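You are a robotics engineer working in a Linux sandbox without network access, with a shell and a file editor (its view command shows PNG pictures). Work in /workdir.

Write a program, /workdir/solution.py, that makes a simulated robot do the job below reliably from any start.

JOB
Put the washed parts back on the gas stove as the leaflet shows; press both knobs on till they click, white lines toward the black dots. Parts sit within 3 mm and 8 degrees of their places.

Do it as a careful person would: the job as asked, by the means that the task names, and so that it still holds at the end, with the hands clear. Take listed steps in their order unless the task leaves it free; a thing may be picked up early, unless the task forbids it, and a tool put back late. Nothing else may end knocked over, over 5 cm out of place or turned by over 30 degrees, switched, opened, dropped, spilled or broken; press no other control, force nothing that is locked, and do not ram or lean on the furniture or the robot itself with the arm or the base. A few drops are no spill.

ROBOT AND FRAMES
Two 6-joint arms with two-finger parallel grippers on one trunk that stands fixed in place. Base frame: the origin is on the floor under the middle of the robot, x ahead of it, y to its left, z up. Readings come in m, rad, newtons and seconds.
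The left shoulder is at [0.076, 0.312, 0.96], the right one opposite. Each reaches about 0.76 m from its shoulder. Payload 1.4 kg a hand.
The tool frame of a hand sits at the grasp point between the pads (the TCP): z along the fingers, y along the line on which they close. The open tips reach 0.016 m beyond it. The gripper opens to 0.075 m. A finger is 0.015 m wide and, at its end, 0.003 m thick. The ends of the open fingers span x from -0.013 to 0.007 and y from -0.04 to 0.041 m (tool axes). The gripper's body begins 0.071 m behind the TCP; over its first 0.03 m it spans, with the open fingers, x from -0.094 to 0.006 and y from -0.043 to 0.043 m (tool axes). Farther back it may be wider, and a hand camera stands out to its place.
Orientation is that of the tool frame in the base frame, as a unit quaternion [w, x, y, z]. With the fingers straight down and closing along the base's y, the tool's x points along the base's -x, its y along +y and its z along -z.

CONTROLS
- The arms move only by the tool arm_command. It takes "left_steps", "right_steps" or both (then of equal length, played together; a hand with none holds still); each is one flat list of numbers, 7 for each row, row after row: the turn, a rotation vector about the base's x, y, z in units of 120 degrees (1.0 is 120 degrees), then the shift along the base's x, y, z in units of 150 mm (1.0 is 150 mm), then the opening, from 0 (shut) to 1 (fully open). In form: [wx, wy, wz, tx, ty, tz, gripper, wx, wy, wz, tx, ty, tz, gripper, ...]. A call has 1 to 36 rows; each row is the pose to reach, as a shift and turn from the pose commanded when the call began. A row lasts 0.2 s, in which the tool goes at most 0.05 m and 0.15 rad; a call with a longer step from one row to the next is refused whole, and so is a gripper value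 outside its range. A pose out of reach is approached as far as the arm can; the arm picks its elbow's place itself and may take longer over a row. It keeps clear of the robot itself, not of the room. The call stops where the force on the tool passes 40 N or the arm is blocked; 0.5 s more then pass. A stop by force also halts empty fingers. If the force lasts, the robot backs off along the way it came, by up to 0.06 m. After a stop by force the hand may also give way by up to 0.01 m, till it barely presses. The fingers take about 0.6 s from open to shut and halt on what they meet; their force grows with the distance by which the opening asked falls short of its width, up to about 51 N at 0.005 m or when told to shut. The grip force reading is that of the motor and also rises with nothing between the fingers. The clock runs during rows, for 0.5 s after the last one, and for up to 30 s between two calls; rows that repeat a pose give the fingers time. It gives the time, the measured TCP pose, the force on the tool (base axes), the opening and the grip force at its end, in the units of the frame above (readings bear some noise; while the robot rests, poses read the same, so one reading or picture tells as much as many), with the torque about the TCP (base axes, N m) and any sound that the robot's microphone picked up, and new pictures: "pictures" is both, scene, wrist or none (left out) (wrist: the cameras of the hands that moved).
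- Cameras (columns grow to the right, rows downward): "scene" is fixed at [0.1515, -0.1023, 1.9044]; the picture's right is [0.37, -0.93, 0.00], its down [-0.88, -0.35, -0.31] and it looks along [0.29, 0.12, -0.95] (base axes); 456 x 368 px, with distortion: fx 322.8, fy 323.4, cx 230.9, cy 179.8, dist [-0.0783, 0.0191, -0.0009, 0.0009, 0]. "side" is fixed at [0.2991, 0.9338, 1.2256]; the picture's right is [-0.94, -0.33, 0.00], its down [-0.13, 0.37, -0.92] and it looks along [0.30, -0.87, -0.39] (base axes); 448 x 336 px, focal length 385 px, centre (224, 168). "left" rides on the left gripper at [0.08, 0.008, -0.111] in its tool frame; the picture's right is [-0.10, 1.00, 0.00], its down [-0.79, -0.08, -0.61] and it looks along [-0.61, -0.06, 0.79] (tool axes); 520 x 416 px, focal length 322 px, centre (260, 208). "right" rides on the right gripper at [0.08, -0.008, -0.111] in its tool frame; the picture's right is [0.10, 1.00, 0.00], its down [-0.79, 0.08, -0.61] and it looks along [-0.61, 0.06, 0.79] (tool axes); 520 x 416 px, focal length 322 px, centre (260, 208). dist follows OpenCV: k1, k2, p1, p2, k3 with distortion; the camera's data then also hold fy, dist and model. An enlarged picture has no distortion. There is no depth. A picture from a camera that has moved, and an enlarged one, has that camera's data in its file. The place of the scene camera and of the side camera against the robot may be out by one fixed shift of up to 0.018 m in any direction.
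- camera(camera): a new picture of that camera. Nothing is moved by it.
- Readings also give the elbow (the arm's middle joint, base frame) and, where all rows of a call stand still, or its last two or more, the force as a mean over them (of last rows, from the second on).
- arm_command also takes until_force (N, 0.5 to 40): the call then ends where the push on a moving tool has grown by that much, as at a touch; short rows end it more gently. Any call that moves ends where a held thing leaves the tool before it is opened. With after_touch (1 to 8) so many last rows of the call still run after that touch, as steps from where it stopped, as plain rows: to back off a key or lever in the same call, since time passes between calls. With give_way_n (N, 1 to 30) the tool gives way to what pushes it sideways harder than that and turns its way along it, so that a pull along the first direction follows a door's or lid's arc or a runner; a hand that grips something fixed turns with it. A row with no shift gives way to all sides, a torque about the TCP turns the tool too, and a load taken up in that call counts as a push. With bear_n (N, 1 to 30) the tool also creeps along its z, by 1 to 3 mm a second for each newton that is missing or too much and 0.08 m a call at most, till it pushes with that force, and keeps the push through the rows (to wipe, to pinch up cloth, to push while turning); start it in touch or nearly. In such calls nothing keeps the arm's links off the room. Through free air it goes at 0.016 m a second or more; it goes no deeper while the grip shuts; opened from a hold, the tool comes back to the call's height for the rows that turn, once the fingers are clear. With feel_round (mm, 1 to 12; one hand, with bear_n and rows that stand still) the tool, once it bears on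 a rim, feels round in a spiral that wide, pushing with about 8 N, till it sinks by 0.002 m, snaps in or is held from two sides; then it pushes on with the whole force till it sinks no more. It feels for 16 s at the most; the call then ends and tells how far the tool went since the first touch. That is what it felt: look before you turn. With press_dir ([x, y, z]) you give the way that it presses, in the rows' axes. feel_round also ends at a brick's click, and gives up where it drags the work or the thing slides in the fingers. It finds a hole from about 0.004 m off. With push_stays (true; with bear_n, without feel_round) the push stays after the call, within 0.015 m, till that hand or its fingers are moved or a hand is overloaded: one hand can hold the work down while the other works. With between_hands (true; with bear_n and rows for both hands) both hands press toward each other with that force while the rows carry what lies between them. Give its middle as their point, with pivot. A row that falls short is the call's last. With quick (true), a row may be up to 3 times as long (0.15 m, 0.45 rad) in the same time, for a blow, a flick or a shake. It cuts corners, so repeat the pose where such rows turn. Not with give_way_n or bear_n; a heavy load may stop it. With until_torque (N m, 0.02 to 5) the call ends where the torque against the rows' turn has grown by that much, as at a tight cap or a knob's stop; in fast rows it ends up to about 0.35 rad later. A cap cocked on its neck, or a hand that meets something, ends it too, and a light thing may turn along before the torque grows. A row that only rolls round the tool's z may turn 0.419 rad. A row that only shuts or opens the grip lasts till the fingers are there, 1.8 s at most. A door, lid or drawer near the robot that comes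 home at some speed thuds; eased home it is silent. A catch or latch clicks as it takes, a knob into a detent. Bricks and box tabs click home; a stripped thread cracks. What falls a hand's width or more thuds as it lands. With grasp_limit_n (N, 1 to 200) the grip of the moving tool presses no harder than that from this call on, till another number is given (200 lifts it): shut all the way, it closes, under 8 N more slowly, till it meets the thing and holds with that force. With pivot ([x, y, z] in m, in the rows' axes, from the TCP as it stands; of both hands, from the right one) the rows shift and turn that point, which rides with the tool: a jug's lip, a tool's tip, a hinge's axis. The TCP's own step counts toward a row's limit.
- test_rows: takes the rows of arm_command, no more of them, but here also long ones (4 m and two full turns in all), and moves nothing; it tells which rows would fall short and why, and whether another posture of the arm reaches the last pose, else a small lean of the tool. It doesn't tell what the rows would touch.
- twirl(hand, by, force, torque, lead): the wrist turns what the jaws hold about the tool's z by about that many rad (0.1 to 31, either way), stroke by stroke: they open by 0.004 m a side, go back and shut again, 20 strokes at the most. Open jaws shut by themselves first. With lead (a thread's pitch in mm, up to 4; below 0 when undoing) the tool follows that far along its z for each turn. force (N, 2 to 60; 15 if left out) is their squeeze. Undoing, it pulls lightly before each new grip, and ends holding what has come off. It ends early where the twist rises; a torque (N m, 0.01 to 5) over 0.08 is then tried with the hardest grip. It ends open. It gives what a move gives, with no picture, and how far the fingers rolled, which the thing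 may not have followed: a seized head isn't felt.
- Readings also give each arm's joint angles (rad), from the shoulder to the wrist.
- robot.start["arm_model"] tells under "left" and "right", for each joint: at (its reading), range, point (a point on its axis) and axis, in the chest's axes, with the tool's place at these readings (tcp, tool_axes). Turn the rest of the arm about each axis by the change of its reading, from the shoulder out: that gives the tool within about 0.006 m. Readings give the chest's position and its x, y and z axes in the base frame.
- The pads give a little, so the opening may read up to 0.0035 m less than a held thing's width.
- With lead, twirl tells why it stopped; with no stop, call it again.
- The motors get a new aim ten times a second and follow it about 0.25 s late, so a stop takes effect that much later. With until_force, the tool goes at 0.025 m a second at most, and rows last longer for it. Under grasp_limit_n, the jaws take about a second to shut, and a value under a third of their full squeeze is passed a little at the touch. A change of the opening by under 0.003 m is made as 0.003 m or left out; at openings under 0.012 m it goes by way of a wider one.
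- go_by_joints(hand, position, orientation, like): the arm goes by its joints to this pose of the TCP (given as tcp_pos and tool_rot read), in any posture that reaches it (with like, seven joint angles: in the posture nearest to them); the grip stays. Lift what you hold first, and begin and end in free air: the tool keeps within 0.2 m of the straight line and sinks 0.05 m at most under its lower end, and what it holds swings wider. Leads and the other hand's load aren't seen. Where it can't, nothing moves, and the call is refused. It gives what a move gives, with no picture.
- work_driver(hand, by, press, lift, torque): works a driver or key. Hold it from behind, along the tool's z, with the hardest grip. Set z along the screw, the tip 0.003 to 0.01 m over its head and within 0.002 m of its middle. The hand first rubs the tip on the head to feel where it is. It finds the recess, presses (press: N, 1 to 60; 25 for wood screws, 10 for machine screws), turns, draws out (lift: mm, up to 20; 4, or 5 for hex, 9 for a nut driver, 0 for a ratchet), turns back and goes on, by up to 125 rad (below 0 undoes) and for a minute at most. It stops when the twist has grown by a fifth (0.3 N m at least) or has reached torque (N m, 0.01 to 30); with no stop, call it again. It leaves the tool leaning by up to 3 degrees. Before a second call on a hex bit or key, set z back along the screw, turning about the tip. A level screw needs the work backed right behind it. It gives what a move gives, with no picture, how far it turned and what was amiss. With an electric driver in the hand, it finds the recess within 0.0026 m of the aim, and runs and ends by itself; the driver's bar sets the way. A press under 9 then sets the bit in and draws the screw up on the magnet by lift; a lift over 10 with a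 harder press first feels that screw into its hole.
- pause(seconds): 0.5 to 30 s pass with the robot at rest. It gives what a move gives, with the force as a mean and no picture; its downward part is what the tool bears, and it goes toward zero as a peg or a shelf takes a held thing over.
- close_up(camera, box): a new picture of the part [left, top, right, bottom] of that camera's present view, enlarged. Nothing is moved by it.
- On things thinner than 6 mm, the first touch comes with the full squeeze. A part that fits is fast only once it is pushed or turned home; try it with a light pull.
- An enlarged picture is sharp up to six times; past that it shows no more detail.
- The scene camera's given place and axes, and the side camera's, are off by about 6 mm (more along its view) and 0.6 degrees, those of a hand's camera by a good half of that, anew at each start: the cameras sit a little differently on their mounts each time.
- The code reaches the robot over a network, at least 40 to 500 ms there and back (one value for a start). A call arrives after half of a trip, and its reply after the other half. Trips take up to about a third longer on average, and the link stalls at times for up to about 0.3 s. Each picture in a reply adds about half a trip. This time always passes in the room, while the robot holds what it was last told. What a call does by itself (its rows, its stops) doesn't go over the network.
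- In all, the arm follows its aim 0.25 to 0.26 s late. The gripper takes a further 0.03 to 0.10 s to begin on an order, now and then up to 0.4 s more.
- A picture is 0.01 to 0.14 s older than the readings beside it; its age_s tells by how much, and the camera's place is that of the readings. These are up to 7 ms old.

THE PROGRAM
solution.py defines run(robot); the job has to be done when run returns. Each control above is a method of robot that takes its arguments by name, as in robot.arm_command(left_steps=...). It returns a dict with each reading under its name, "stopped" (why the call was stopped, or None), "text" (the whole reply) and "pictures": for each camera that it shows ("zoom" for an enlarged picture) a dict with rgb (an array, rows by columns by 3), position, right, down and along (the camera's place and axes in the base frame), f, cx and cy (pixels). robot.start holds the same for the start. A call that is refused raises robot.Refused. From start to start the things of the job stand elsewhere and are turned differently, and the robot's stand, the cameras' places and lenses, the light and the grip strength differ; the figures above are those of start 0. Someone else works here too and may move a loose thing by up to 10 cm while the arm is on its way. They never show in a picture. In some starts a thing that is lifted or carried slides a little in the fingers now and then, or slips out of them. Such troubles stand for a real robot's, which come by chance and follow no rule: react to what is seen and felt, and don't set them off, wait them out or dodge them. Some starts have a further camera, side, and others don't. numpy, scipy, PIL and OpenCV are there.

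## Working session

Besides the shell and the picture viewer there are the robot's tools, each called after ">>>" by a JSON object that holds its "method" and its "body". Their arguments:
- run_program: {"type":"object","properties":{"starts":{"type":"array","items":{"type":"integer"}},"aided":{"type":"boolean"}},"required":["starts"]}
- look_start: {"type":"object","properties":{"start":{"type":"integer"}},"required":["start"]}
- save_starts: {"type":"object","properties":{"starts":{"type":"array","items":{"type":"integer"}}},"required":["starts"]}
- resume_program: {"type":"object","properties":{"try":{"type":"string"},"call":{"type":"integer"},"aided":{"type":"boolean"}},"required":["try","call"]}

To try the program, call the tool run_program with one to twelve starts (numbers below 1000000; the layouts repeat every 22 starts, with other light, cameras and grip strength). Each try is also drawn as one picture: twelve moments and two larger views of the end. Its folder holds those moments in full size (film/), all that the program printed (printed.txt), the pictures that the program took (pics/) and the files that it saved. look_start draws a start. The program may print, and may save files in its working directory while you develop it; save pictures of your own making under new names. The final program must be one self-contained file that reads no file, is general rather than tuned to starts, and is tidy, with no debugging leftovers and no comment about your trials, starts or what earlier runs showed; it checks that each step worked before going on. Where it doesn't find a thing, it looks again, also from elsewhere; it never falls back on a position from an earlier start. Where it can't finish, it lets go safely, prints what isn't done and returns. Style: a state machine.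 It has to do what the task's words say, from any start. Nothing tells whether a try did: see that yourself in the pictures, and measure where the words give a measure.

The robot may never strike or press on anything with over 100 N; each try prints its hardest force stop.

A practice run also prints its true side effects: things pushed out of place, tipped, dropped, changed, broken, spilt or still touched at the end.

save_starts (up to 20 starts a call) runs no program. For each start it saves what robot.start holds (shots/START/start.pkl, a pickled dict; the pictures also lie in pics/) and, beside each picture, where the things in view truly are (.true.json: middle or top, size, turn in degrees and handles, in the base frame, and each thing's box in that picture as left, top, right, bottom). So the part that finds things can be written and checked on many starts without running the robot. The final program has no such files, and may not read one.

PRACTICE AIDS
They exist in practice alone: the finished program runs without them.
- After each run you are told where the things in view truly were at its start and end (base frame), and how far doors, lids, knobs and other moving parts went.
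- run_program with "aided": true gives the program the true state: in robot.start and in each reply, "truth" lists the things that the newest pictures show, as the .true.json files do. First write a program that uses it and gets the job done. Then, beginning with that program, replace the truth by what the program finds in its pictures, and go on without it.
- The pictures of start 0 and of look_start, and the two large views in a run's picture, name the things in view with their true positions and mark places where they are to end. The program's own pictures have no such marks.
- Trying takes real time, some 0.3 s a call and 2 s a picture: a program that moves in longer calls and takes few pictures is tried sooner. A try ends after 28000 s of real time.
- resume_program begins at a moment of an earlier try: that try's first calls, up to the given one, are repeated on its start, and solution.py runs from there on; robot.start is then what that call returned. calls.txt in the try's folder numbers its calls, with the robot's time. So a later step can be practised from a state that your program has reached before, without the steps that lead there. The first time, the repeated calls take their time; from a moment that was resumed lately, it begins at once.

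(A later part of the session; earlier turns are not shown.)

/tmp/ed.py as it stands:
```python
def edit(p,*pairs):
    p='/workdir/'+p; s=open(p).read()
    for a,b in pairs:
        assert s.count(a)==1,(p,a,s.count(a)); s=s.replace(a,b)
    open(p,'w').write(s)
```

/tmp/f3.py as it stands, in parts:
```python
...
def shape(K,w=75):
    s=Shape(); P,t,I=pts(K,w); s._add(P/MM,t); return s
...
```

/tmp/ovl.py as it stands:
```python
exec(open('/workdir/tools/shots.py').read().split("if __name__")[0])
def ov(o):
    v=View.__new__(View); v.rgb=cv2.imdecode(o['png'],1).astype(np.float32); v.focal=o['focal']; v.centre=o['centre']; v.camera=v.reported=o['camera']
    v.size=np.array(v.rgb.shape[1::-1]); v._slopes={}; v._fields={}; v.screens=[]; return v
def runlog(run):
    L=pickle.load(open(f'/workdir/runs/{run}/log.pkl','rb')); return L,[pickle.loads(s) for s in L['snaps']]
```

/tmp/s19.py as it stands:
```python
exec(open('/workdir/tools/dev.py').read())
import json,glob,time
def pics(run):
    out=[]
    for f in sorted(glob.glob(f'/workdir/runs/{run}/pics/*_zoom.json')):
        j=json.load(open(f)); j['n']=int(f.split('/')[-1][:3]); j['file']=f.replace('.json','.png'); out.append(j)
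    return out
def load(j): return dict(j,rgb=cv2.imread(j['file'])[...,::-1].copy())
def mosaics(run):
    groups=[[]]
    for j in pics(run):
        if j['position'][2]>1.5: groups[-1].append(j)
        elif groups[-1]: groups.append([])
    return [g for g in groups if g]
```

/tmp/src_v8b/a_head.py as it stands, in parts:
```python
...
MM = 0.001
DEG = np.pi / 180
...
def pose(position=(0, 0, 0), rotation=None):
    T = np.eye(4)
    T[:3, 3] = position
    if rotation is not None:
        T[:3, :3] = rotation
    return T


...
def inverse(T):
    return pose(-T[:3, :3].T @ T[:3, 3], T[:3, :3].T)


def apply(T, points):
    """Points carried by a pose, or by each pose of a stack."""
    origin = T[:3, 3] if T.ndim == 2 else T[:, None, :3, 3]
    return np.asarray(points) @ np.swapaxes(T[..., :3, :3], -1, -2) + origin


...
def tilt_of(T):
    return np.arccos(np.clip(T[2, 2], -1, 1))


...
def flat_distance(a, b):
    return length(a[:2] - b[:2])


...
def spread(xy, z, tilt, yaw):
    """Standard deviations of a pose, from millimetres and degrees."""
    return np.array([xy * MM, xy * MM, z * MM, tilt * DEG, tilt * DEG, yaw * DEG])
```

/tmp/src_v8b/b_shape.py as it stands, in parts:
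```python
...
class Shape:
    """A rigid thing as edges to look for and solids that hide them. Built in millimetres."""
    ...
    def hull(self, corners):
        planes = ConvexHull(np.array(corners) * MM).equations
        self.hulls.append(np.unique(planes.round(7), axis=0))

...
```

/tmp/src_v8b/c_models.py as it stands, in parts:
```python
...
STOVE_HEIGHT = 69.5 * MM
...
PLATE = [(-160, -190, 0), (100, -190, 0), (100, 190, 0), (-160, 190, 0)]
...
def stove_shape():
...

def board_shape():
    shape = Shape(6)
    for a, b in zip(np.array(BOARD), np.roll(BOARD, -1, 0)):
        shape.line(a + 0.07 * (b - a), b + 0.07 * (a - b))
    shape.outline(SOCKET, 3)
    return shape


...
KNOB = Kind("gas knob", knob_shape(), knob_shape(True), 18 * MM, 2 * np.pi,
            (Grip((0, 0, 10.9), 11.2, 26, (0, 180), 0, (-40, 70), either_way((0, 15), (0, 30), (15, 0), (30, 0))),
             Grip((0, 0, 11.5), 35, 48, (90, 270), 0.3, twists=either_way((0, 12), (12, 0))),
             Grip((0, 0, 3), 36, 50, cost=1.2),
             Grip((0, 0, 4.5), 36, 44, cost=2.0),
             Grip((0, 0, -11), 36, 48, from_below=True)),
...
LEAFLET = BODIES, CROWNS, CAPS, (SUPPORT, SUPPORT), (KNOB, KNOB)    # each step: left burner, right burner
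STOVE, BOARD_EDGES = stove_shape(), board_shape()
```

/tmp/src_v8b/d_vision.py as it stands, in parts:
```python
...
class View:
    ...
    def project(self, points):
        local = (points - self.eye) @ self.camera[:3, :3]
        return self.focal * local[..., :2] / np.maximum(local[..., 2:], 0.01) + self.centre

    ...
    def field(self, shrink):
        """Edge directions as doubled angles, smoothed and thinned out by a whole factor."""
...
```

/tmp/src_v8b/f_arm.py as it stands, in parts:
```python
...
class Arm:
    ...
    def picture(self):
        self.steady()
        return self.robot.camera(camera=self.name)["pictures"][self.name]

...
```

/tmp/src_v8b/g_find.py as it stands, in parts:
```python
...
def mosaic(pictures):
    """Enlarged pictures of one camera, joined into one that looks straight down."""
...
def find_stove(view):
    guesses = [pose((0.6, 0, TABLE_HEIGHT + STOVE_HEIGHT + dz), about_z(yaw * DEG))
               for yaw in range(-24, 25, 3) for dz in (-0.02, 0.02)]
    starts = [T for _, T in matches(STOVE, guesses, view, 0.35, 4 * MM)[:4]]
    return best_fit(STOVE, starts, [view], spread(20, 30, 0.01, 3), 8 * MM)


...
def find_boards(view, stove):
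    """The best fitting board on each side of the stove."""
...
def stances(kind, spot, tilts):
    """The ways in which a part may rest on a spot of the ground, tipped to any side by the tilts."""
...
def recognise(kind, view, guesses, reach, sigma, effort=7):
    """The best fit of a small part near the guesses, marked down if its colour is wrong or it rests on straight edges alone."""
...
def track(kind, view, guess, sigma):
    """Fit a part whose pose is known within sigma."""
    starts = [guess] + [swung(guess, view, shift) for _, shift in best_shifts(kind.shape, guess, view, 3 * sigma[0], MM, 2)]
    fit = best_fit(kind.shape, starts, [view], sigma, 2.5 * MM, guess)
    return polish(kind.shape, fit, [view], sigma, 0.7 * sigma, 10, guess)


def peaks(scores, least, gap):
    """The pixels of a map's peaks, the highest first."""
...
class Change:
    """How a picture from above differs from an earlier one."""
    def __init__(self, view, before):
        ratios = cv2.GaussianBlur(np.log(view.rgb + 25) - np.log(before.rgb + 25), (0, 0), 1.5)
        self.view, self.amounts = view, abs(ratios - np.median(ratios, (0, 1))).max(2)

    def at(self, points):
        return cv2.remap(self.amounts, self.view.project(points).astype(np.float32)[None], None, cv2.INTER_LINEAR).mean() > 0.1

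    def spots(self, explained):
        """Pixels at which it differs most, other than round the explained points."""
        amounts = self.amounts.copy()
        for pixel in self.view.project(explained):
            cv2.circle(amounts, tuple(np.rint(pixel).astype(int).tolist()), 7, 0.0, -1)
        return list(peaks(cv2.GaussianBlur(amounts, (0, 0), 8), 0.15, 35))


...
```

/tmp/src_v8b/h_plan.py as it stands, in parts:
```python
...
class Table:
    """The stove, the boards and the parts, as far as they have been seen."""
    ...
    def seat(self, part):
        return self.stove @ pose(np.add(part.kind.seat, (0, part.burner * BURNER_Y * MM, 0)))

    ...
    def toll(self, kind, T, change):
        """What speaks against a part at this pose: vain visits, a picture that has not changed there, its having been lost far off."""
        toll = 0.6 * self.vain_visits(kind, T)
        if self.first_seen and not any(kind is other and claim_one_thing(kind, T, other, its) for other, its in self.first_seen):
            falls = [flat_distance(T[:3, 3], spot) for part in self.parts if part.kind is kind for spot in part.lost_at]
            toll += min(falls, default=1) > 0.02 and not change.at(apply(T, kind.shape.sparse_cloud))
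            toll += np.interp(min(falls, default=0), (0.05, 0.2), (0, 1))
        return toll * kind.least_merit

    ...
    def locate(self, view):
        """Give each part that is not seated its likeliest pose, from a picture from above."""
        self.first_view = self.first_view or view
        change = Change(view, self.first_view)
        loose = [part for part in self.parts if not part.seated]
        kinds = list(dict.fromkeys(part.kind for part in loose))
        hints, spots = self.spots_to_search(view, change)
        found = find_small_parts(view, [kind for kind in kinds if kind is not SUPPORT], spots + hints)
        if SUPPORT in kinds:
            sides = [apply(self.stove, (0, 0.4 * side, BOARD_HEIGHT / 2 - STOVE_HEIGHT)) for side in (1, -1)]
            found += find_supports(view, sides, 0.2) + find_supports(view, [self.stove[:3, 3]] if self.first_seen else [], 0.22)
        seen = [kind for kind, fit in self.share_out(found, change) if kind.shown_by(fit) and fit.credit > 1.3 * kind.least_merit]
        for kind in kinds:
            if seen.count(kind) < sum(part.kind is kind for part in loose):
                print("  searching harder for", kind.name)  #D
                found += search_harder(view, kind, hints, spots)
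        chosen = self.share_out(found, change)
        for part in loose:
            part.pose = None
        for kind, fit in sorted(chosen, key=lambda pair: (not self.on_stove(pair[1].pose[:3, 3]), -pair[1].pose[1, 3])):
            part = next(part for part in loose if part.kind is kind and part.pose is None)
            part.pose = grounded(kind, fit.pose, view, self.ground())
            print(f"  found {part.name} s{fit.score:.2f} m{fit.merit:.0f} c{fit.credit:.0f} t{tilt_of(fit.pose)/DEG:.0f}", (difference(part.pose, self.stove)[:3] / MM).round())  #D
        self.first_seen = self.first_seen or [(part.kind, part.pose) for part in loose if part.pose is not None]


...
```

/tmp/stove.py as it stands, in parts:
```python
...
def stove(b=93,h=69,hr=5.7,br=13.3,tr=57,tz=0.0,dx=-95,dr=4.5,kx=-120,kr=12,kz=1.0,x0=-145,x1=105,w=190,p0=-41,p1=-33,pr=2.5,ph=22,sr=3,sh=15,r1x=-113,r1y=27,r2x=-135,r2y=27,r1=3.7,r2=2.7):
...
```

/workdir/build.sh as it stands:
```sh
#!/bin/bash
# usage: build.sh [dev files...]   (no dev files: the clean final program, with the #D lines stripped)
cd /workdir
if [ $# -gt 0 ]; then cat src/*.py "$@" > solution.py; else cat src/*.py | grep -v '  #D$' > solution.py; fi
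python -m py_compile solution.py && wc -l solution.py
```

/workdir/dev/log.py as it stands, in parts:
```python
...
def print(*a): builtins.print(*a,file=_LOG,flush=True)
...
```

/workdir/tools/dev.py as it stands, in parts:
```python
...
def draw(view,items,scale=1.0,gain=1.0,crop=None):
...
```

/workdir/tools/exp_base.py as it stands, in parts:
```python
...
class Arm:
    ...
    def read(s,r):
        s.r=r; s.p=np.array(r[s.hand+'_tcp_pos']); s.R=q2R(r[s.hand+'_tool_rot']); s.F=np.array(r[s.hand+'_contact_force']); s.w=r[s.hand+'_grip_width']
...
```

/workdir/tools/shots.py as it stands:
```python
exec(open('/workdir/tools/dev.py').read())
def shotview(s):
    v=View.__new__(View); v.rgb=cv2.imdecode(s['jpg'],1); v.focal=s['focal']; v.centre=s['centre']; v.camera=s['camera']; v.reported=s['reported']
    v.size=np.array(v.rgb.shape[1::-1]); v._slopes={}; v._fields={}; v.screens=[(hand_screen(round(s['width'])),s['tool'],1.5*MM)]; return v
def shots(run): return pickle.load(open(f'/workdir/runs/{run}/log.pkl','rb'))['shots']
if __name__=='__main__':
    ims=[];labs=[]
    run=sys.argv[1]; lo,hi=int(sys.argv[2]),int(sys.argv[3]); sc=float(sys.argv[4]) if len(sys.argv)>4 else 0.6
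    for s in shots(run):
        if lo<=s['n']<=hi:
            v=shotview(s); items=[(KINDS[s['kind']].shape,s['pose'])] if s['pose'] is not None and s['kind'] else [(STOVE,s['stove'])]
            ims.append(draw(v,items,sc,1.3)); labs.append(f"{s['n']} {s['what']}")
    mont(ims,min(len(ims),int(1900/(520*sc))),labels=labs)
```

```bash
cd /workdir && rm -f view/m.png; sed -n 14,134p src/b_shape.py; cat > /tmp/s22.py <<'E'
exec(open('/tmp/s19.py').read())
G=mosaics('029_start71'); v0,v1=[mosaic([load(j) for j in g]) for g in G[:2]]
st=find_stove(v0); tb=Table(st.pose,[f.pose for f in find_boards(v0,st.pose) if f.score>0.3]); S=inverse(tb.stove)
sn=[pickle.loads(b) for b in pickle.load(open('runs/020_start49/log.pkl','rb'))['snaps']]
s=[x for x in sn if x['state']=='take' and x['part']==9][0]; rel=inverse(s['table']['stove'])@s['table']['parts'][9]['pose']; print(rel.round(3),tilt_of(rel)/DEG)
slab=Shape(); slab.hull([(x,y,z) for x,y,_ in PLATE for z in (0,-69)])
ims=[]
for v in (v0,v1):
    for scr in ([],[(slab,tb.stove,1.5*MM)]):
        v.screens=scr
        f=track(KNOB,v,tb.stove@rel,spread(2,1,2,2)); print('true',round(f.score,2),round(f.merit),round(f.breadth),round(tilt_of(f.pose)/DEG),apply(S,f.pose[:3,3]))
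        ims.append(draw(v,[(KNOB.shape,f.pose)],4,1.6,360))
        f=recognise(KNOB,v,stances(KNOB,apply(tb.stove,np.array([0.074,-0.235,-0.069])),(0,30)),10*MM,spread(5,2,6,10),3); print(' rec',round(f.score,2),round(f.merit),round(f.breadth),round(tilt_of(f.pose)/DEG),apply(S,f.pose[:3,3]))
        ims.append(draw(v,[(KNOB.shape,f.pose)],4,1.6,360))
cv2.imwrite('view/m.png',np.vstack([np.hstack(ims[:4]),np.hstack(ims[4:])]))
E
python /tmp/s22.py
```

```text
class Shape:
    """A rigid thing as edges to look for and solids that hide them. Built in millimetres."""

    def __init__(self, step=2.0):
        self.step = step
        self.points = np.zeros((0, 3))
        self.tangents = np.zeros((0, 3))
        self.faces = np.zeros((0, 3))
        self.walls = []
        self.fillets = []
        self.cylinders = []
        self.hulls = []

    def _add(self, points, tangents):
        self.points = np.vstack([self.points, points * MM])
        self.tangents = np.vstack([self.tangents, tangents])

    def ring(self, radius, z, at=(0, 0), step=None):
        count = max(16, int(2 * np.pi * radius / (step or self.step)))
        a = np.arange(count) * 2 * np.pi / count
        c, s = np.cos(a), np.sin(a)
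        self._add(np.c_[at[0] + radius * c, at[1] + radius * s, z + 0 * a], np.c_[-s, c, 0 * a])

    def line(self, start, end, step=None):
        start, run = np.array(start, float), np.subtract(end, start)
        count = max(2, int(length(run) / (step or self.step)))
        shares = (np.arange(count)[:, None] + 0.5) / count
        self._add(start + shares * run, np.tile(run / length(run), (count, 1)))

    def outline(self, corners, step=None):
        for start, end in zip(corners, corners[1:] + corners[:1]):
            self.line(start, end, step)

    def cylinder(self, radius, low, high, at=(0, 0), rims="both", step=None):
        self.cylinders.append(np.r_[np.array([*at, radius, low, high]) * MM, 1])
        self.walls.append((np.array(at) * MM, radius * MM,
                           np.linspace(low, high, max(4, int((high - low) / (step or self.step)) + 2))[1:-1] * MM))
        for z in {"both": (low, high), "top": (high,), "bottom": (low,)}[rims]:
            self.ring(radius, z, at, step)
        spots = lattice((-radius, radius), (-radius, radius), (low, high))
        spots = spots[np.hypot(spots[:, 0], spots[:, 1]) <= radius]
        self.faces = np.vstack([self.faces, (spots + (*at, 0)) * MM])

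    def disc(self, radius, low, high, bevel):
        self.cylinder(radius, low, high - bevel)
        self.cylinder(radius - bevel, high - bevel, high, rims="top")
        self.walls.pop()

    def bore(self, radius, low, high, at=(0, 0)):
        self.cylinders.append(np.r_[np.array([*at, radius, low, high]) * MM, -1])

    def hull(self, corners):
        planes = ConvexHull(np.array(corners) * MM).equations
        self.hulls.append(np.unique(planes.round(7), axis=0))

    def box(self, xs, ys, zs, quarter=0, edges="xyz"):
        R = about_z(quarter * np.pi / 2)
        corners = [np.array(c) for c in itertools.product(xs, ys, zs)]
        self.hull([R @ c for c in corners])
        self.faces = np.vstack([self.faces, lattice(xs, ys, zs) @ R.T * MM])
        for a, b in itertools.combinations(corners, 2):
            along = np.flatnonzero(a != b)
            if len(along) == 1 and "xyz"[along[0]] in edges:
                self.line(R @ a, R @ b)

    def rounded_box(self, xs, ys, zs, radius):
        core = Shape(self.step)
        core.box(*((low + radius, high - radius) for low, high in (xs, ys, zs)))
        self.fillets.append((core.points, core.tangents, radius * MM))
        self.box(*((low + 0.35 * radius, high - 0.35 * radius) for low, high in (xs, ys, zs)), edges="")

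    @cached_property
    def cloud(self):
        """Points all over the shape, closely spaced."""
        return np.vstack([self.points, self.faces])

    @cached_property
    def sparse_cloud(self):
        return self.cloud[np.unique(np.round(self.cloud / (8 * MM)), axis=0, return_index=True)[1]]

    def edges(self, eye):
        """Edge points and their tangents that can be seen from the eye, in the shape's frame."""
        points, tangents = [self.points], [self.tangents]
        for at, radius, heights in self.walls:
            away = eye[:2] - at
            if length(away) > 1.5 * radius:
                for side in (-1, 1):
                    a = np.arctan2(away[1], away[0]) + side * np.arccos(radius / length(away))
                    points.append(np.c_[np.tile(at + radius * np.array([np.cos(a), np.sin(a)]), (len(heights), 1)), heights])
                    tangents.append(np.tile(UP, (len(heights), 1)))
        for core, along, radius in self.fillets:
            across = np.cross(along, eye - core)
            for normals in (side * across / np.linalg.norm(across, axis=1)[:, None] for side in (-1, 1)):
                outermost = np.sum(normals * core, 1) > (normals @ core.T).max(1) - 0.05 * MM
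                points.append((core + radius * normals)[outermost])
                tangents.append(along[outermost])
        points, tangents = np.vstack(points), np.vstack(tangents)
        clear = ~self.hides(points, eye, margin=-0.12 * MM)
        return points[clear], tangents[clear]

    def hides(self, points, eye, margin=0.0):
        """Which points lie inside or behind the solids, grown by the margin."""
        rays = eye - points
        reach = np.linalg.norm(rays, axis=1)
        rays = rays / reach[:, None] + 1e-9
        through = np.zeros(len(points))
        for x, y, radius, low, high, sign in self.cylinders:
            levels = (np.array([[low - margin], [high + margin]]) - points[:, 2]) / rays[:, 2]
            flat = points[:, :2] - (x, y)
            a = np.sum(rays[:, :2] ** 2, 1)
            b = np.sum(flat * rays[:, :2], 1) / a
            half = np.sqrt(np.maximum(b * b - (np.sum(flat ** 2, 1) - (radius + sign * margin) ** 2) / a, 0))
            enter = np.maximum(np.maximum(levels.min(0), -b - half), 0)
            through += sign * np.maximum(np.minimum(np.minimum(levels.max(0), half - b), reach) - enter, 0)
        for planes in self.hulls:
            rate = rays @ planes[:, :3].T
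            cross = (margin - planes[:, 3] - points @ planes[:, :3].T) / rate
            enter = np.maximum(np.where(rate < 0, cross, 0).max(1), 0)
            through += np.maximum(np.minimum(np.where(rate > 0, cross, np.inf).min(1), reach) - enter, 0)
        return through > 0.05 * MM

[[ 0.124 -0.992  0.03   0.076]
 [ 0.835  0.12   0.536 -0.243]
 [-0.535 -0.042  0.844 -0.06 ]
 [ 0.     0.     0.     1.   ]] 32.4822736178406
true 0.33 21 11 32 [ 0.0745 -0.2398 -0.061 ]
 rec 0.35 11 14 17 [ 0.0748 -0.2399 -0.0626]
true 0.42 32 12 31 [ 0.0747 -0.2402 -0.061 ]
 rec 0.48 37 16 41 [ 0.0752 -0.2417 -0.0638]
true 0.38 25 16 30 [ 0.0745 -0.2398 -0.061 ]
 rec 0.34 13 14 26 [ 0.0751 -0.2392 -0.0612]
true 0.5 36 16 29 [ 0.0744 -0.2397 -0.061 ]
 rec 0.48 25 14 26 [ 0.075  -0.2392 -0.0611]
```

View /workdir/view/m.png

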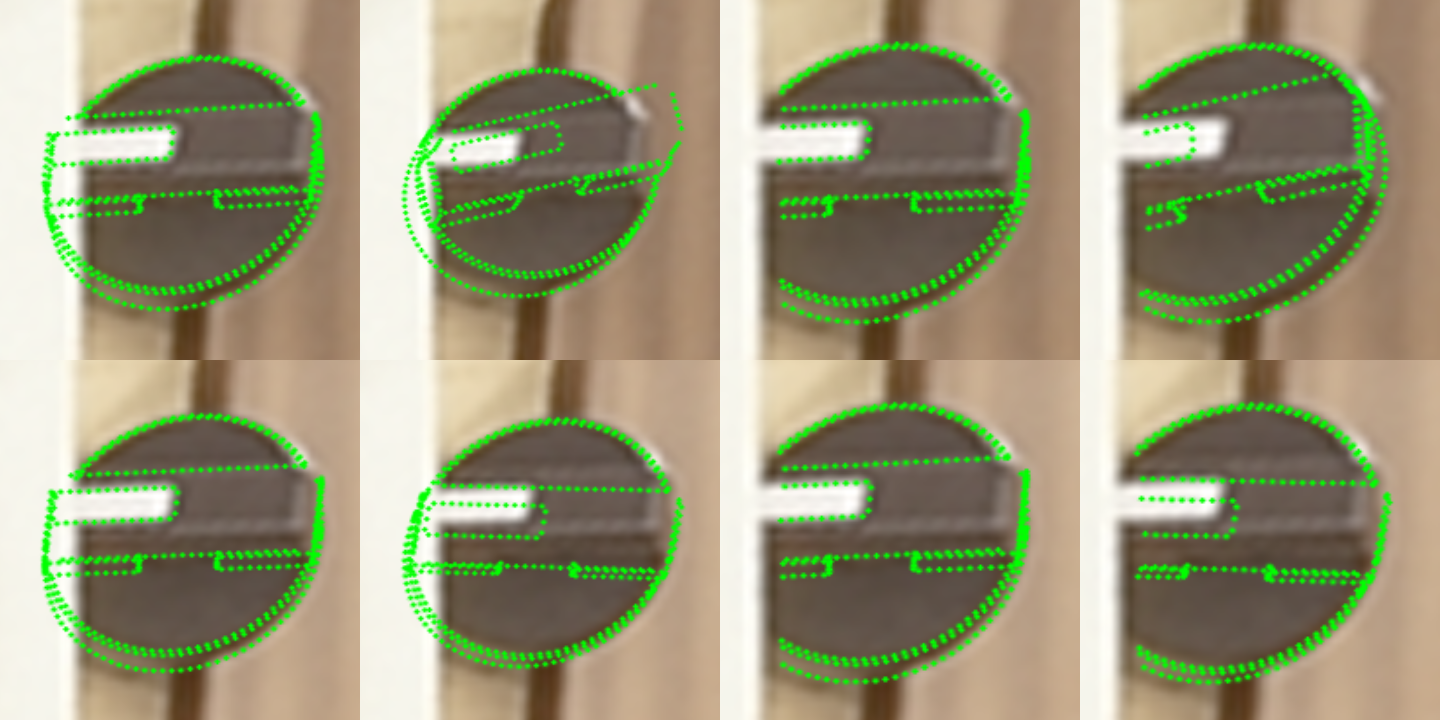

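```bash
cd /workdir && cat > /tmp/s23.py <<'E'
exec(open('/tmp/s19.py').read())
for k in range(62,74): print(k,[g[0]['n'] for g in mosaics(f'029_start{k}')])
G=mosaics('029_start71'); v0=mosaic([load(j) for j in G[0]])
st=find_stove(v0); tb=Table(st.pose,[f.pose for f in find_boards(v0,st.pose) if f.score>0.3]); t=time.time(); tb.locate(v0); print(time.time()-t)
E
python /tmp/s23.py; for d in runs/020_start* runs/023_start*; do echo -n "$(basename $d | cut -d_ -f2): "; awk '/^#[0-9]+ calibrate/{exit} /searching harder/{printf "H(%s) ", $NF} /found/{ if (substr($(NF-5),2)+0>0 || 1) {for(i=1;i<=NF;i++) if($i~/^c-?[0-9]+$/ && substr($i,2)+0<45) printf "%s-%s:%s ", $2,$3$4,$i}}' $d/log.txt; echo " surveys $(grep -c ' survey$' $d/log.txt)"; done; cat /tmp/loc4.py
```

```text
62 [7, 514]
63 [6, 647]
64 [6, 313, 531]
65 [6, 527]
66 [6, 428, 570]
67 [6, 536]
68 [6, 602]
69 [6, 537]
70 [7, 530]
71 [6, 490, 504, 518, 532, 546, 560, 574, 597, 620, 643, 666, 680]
72 [6, 706]
73 [7, 207, 567]
  searching harder for gas knob
  found small burner crown of the right burner s0.83 m141 c138 t12 [-241.  375.  -65.]
  found large burner body of the left burner s0.76 m202 c202 t3 [-133.  357.  -34.]
  found pan support of the left burner s0.63 m550 c549 t4 [ 85. 356. -63.]
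  found gas knob of the left burner s0.61 m70 c67 t15 [-88. 269. -51.]
  found large burner cap of the left burner s0.86 m106 c105 t5 [-160.  253.  -48.]
  found large burner crown of the left burner s0.68 m151 c147 t21 [-218. -237.  -60.]
  found small burner body of the right burner s0.66 m181 c180 t2 [ -74. -283.  -39.]
  found gas knob of the right burner s0.65 m23 c13 t56 [ 158. -291.  -55.]
  found pan support of the right burner s0.72 m838 c837 t5 [ 117. -370.  -64.]
  found small burner cap of the right burner s0.82 m94 c92 t13 [-222. -444.  -61.]
102.07817792892456
start22:  surveys 1
start36: H(body)  surveys 3
start39:  surveys 2
start40:  surveys 2
start41:  surveys 1
start42:  surveys 1
start44:  surveys 1
start45:  surveys 1
start46:  surveys 1
start47:  surveys 1
start48:  surveys 1
start49: H(knob)  surveys 1
start50:  surveys 1
start51:  surveys 2
start52:  surveys 2
start53:  surveys 4
start54:  surveys 2
start55:  surveys 3
start56: H(body)  surveys 1
start57:  surveys 1
start58: H(body)  surveys 2
start59:  surveys 1
start60:  surveys 2
start61:  surveys 1
exec(open('/tmp/ovl.py').read())
import builtins
def replay(run):
    L,sn=runlog(run); first=ov(L['overviews'][0]); d0=[x for x in sn if x['table']][0]['table']; seen=set()
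    for o in L['overviews'][1:]:
        view=ov(o); i=[j for j,x in enumerate(sn) if x['n']<o['n']][-1]; before=sn[i]; k=before['part']
        if before['state']!='survey' or k in seen: continue
        seen.add(k)
        d=before['table']; tb=Table(d['stove'],d['boards'])
        for p,x in zip(tb.parts,d['parts']): p.__dict__.update(x)
        tb.first_view=first; tb.first_seen=[(p.kind,x['pose']) for p,x in zip(tb.parts,d0['parts'])]
        out=[]; globals()['print']=lambda *a: out.append(' '.join(map(str,a))); t=time.time(); tb.locate(view); globals()['print']=builtins.print
        errs=[]
        for q,part in enumerate(tb.parts):
            if part.seated: continue
            cands=[[x['table']['parts'][j]['pose'] for x in sn[i:] if x['state']=='take' and x['part']==j][:1] for j in range(10) if tb.parts[j].kind is part.kind and not tb.parts[j].seated]
            cands=[apply(c[0],part.kind.middle) for c in cands if c]
            old=sn[i+1]['table']['parts'][q]['pose']
            if not cands: continue
            e=999 if part.pose is None else min(length(part.middle-c) for c in cands)/MM
            eo=999 if old is None else min(length(apply(old,part.kind.middle)-c) for c in cands)/MM
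            if e>20 or eo>20: errs.append(f'{q}{"*"*(q==k)}:{e:.0f}(was {eo:.0f})')
        print(run[4:],o['n'],k,'H'*any('harder' in x for x in out),*errs,flush=True)
for a in sys.argv[1:]: replay(a)
```

```bash
cd /workdir && cat > /tmp/s24.py <<'E'
exec(open('/tmp/ovl.py').read())
def edges(view): return np.linalg.norm(view.field(1),axis=2)
def spots2(change,before,explained,mode):
    amounts=change.amounts.copy()
    for pixel in change.view.project(explained): cv2.circle(amounts,tuple(np.rint(pixel).astype(int).tolist()),7,0.0,-1)
    def sharp(v):
        g=cv2.GaussianBlur(np.log(v.rgb+25),(0,0),1.2)
        return np.hypot(cv2.Sobel(g,-1,1,0),cv2.Sobel(g,-1,0,1)).max(2)
    if mode: amounts*=cv2.GaussianBlur(sharp(change.view)-sharp(before),(0,0),mode)>0
    return list(peaks(cv2.GaussianBlur(amounts,(0,0),8),0.15,35))
tot=[]
for run in sys.argv[1:]:
    L,sn=runlog(run); first=ov(L['overviews'][0]); d0=[x for x in sn if x['table']][0]['table']; seen=set()
    for o in L['overviews'][1:]:
        i=[j for j,x in enumerate(sn) if x['n']<o['n']][-1]; before=sn[i]; k=before['part']
        if before['state']!='survey' or k in seen or k is None: continue
        seen.add(k); view=ov(o); d=before['table']; tb=Table(d['stove'],d['boards'])
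        for p,x in zip(tb.parts,d['parts']): p.__dict__.update(x)
        tb.first_seen=[(p.kind,x['pose']) for p,x in zip(tb.parts,d0['parts']) if x['pose'] is not None]
        c=[x['table']['parts'][k]['pose'] for x in sn[i:] if x['state']=='plan' and x['part']==k][:1]
        if not c: continue
        kind=tb.parts[k].kind; px=view.project(apply(c[0],kind.shape.sparse_cloud))
        placed=tb.first_seen+[(p.kind,p.pose) for p in tb.parts if p.seated]; ex=np.vstack([apply(T,kk.shape.sparse_cloud) for kk,T in placed])
        ch=Change(view,first); row=[]
        for mode in (0,8,14):
            s=spots2(ch,first,ex,mode); r=[j for j,p in enumerate(s) if np.linalg.norm(px-p,axis=1).min()<12]; row.append((r[0] if r else 9,len(s)))
        tot.append(row)
        if len({r[0] for r in row})>1: print(run,o['n'],k,row,flush=True)
tot=np.array(tot); print(len(tot),'in top4',(tot[...,0]<4).sum(0),'first',(tot[...,0]==0).sum(0),'mean n',np.minimum(tot[...,1],4).mean(0))
E
(python /tmp/s24.py $(ls runs | grep -E '^(025|023)_') > /tmp/h1.txt 2>&1 &); timeout 500 python /tmp/s24.py $(ls runs | grep -E '^(024|020)_') > /tmp/h2.txt 2>&1; sleep 10; cat /tmp/h1.txt /tmp/h2.txt
```

```text
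85 in top4 [78 78 78] first [74 74 74] mean n [3.4353 2.5647 2.6235]
020_start39 228 3 [(8, 11), (8, 9), (7, 10)]
024_start12 64 0 [(1, 5), (0, 4), (0, 4)]
024_start12 675 9 [(1, 14), (0, 1), (0, 1)]
024_start15 62 0 [(2, 4), (1, 3), (2, 4)]
024_start3 287 4 [(0, 4), (1, 4), (1, 2)]
62 in top4 [56 56 56] first [53 54 54] mean n [3.1774 2.5323 2.5645]
```

```bash
cd /workdir && python - <<'E'
exec(open('/tmp/ed.py').read())
edit('src/g_find.py',
("""        ratios = cv2.GaussianBlur(np.log(view.rgb + 25) - np.log(before.rgb + 25), (0, 0), 1.5)
        self.view, self.amounts = view, abs(ratios - np.median(ratios, (0, 1))).max(2)
""","""        now, then = (cv2.GaussianBlur(np.log(picture.rgb + 25), (0, 0), 1.5) for picture in (view, before))
        self.view, self.amounts = view, abs(now - then - np.median(now - then, (0, 1))).max(2)
        edges = [np.hypot(cv2.Sobel(logs, -1, 1, 0), cv2.Sobel(logs, -1, 0, 1)).max(2) for logs in (now, then)]
        self.fuller = cv2.GaussianBlur(edges[0] - edges[1], (0, 0), 8) > 0
"""),
("""        \"\"\"Pixels at which it differs most, other than round the explained points.\"\"\"
        amounts = self.amounts.copy()
""","""        \"\"\"Pixels at which something has come rather than gone, other than round the explained points.\"\"\"
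        amounts = self.amounts * self.fuller
"""))
edit('src/c_models.py',
("""def board_shape():""","""def stove_screen():
    \"\"\"The stove as a solid that hides what lies beside it, but not what lies on it.\"\"\"
    shape = Shape()
    shape.hull([(x, y, z) for x, y, _ in PLATE for z in (-5, -STOVE_HEIGHT / MM)])
    return shape


def board_shape():"""),
("STOVE, BOARD_EDGES = stove_shape(), board_shape()","STOVE, STOVE_SCREEN, BOARD_EDGES = stove_shape(), stove_screen(), board_shape()"))
edit('src/h_plan.py',
("""            toll += min(falls, default=1) > 0.02 and not change.at(apply(T, kind.shape.sparse_cloud))
""","""            if min(falls, default=1) > 0.02 and not change.at(apply(T, kind.shape.sparse_cloud)):
                in_vain = sum(len(part.not_found_at) for part in self.parts if part.kind is kind)
                toll += 0.5 ** max(in_vain - 1, 0)      # the longer the search, the likelier that it was overlooked at first
"""),
("""        change = Change(view, self.first_view)
""","""        view.screens = [(STOVE_SCREEN, self.stove, 2 * MM)]
        change = Change(view, self.first_view)
"""))
E
cat > /tmp/s25.py <<'E'
exec(open('/tmp/s19.py').read())
G=mosaics('029_start71'); v0=mosaic([load(j) for j in G[0]])
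st=find_stove(v0); tb=Table(st.pose,[f.pose for f in find_boards(v0,st.pose) if f.score>0.3])
if sys.argv[1]=='bare': STOVE_SCREEN=Shape()
tb.locate(v0); true=apply(tb.stove,np.array([0.075,-0.235,-0.05]))
for p in tb.parts[:9]: p.seated=True; p.pose=tb.seat(p)
p=tb.parts[9]
if sys.argv[1]!='bare': p.pose=pose(apply(tb.stove,np.array([0.158,-0.291,-0.06]))); tb.first_seen[9]=(KNOB,p.pose)
for g in G[1:9]:
    if flat_distance(p.middle,true)<0.02: print('FOUND'); break
    p.not_found_at.append(p.middle); tb.locate(mosaic([load(j) for j in g]))
E
(python /tmp/s25.py bare > /tmp/h1.txt 2>&1 &); timeout 560 python /tmp/s25.py screen > /tmp/h2.txt 2>&1; sleep 30; grep -E "knob|FOUND|Error" /tmp/h1.txt; echo; grep -v harder /tmp/h2.txt
```

```text
  found small burner crown of the right burner s0.83 m141 c138 t12 [-241.  375.  -65.]
  found large burner body of the left burner s0.76 m202 c202 t3 [-133.  357.  -34.]
  found pan support of the left burner s0.63 m550 c549 t4 [ 85. 356. -63.]
  found gas knob of the left burner s0.61 m70 c67 t15 [-88. 269. -51.]
  found large burner cap of the left burner s0.86 m106 c105 t5 [-160.  253.  -48.]
  found gas knob of the right burner s0.47 m35 c27 t41 [  74. -238.  -58.]
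  found large burner crown of the left burner s0.68 m151 c147 t21 [-218. -237.  -60.]
  found small burner body of the right burner s0.66 m181 c180 t2 [ -74. -283.  -39.]
  found pan support of the right burner s0.72 m838 c837 t5 [ 117. -370.  -64.]
  found small burner cap of the right burner s0.82 m94 c92 t13 [-222. -444.  -61.]
  found gas knob of the right burner s0.00 m30 c30 t0 [  52. -243.  -61.]
  found gas knob of the right burner s0.47 m26 c15 t63 [ -79. -247.  -45.]
  found gas knob of the right burner s0.46 m32 c18 t29 [  75. -238.  -60.]
FOUND
```

```bash
cd /workdir && sleep 120; pgrep -af s25; cat /tmp/h1.txt | grep -E "knob of the right|FOUND|Error"
```

```text
  found gas knob of the right burner s0.65 m23 c13 t56 [ 158. -291.  -55.]
  found gas knob of the right burner s0.00 m30 c30 t0 [  52. -243.  -61.]
  found gas knob of the right burner s0.47 m26 c15 t63 [ -79. -247.  -45.]
  found gas knob of the right burner s0.00 m30 c12 t0 [  52. -243.  -61.]
  found gas knob of the right burner s0.35 m21 c12 t29 [  75. -238.  -59.]
FOUND
```

```bash
cd /workdir && ./build.sh && cp solution.py backup/v8c_clean.py && cp -r src /tmp/src_v8c && md5sum solution.py; diff backup/v8b_clean.py solution.py | grep -c '^[<>]'
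```

```text
2159 solution.py
74c71b99ae95bb135e2ed22f0fd09b62  solution.py
24
```

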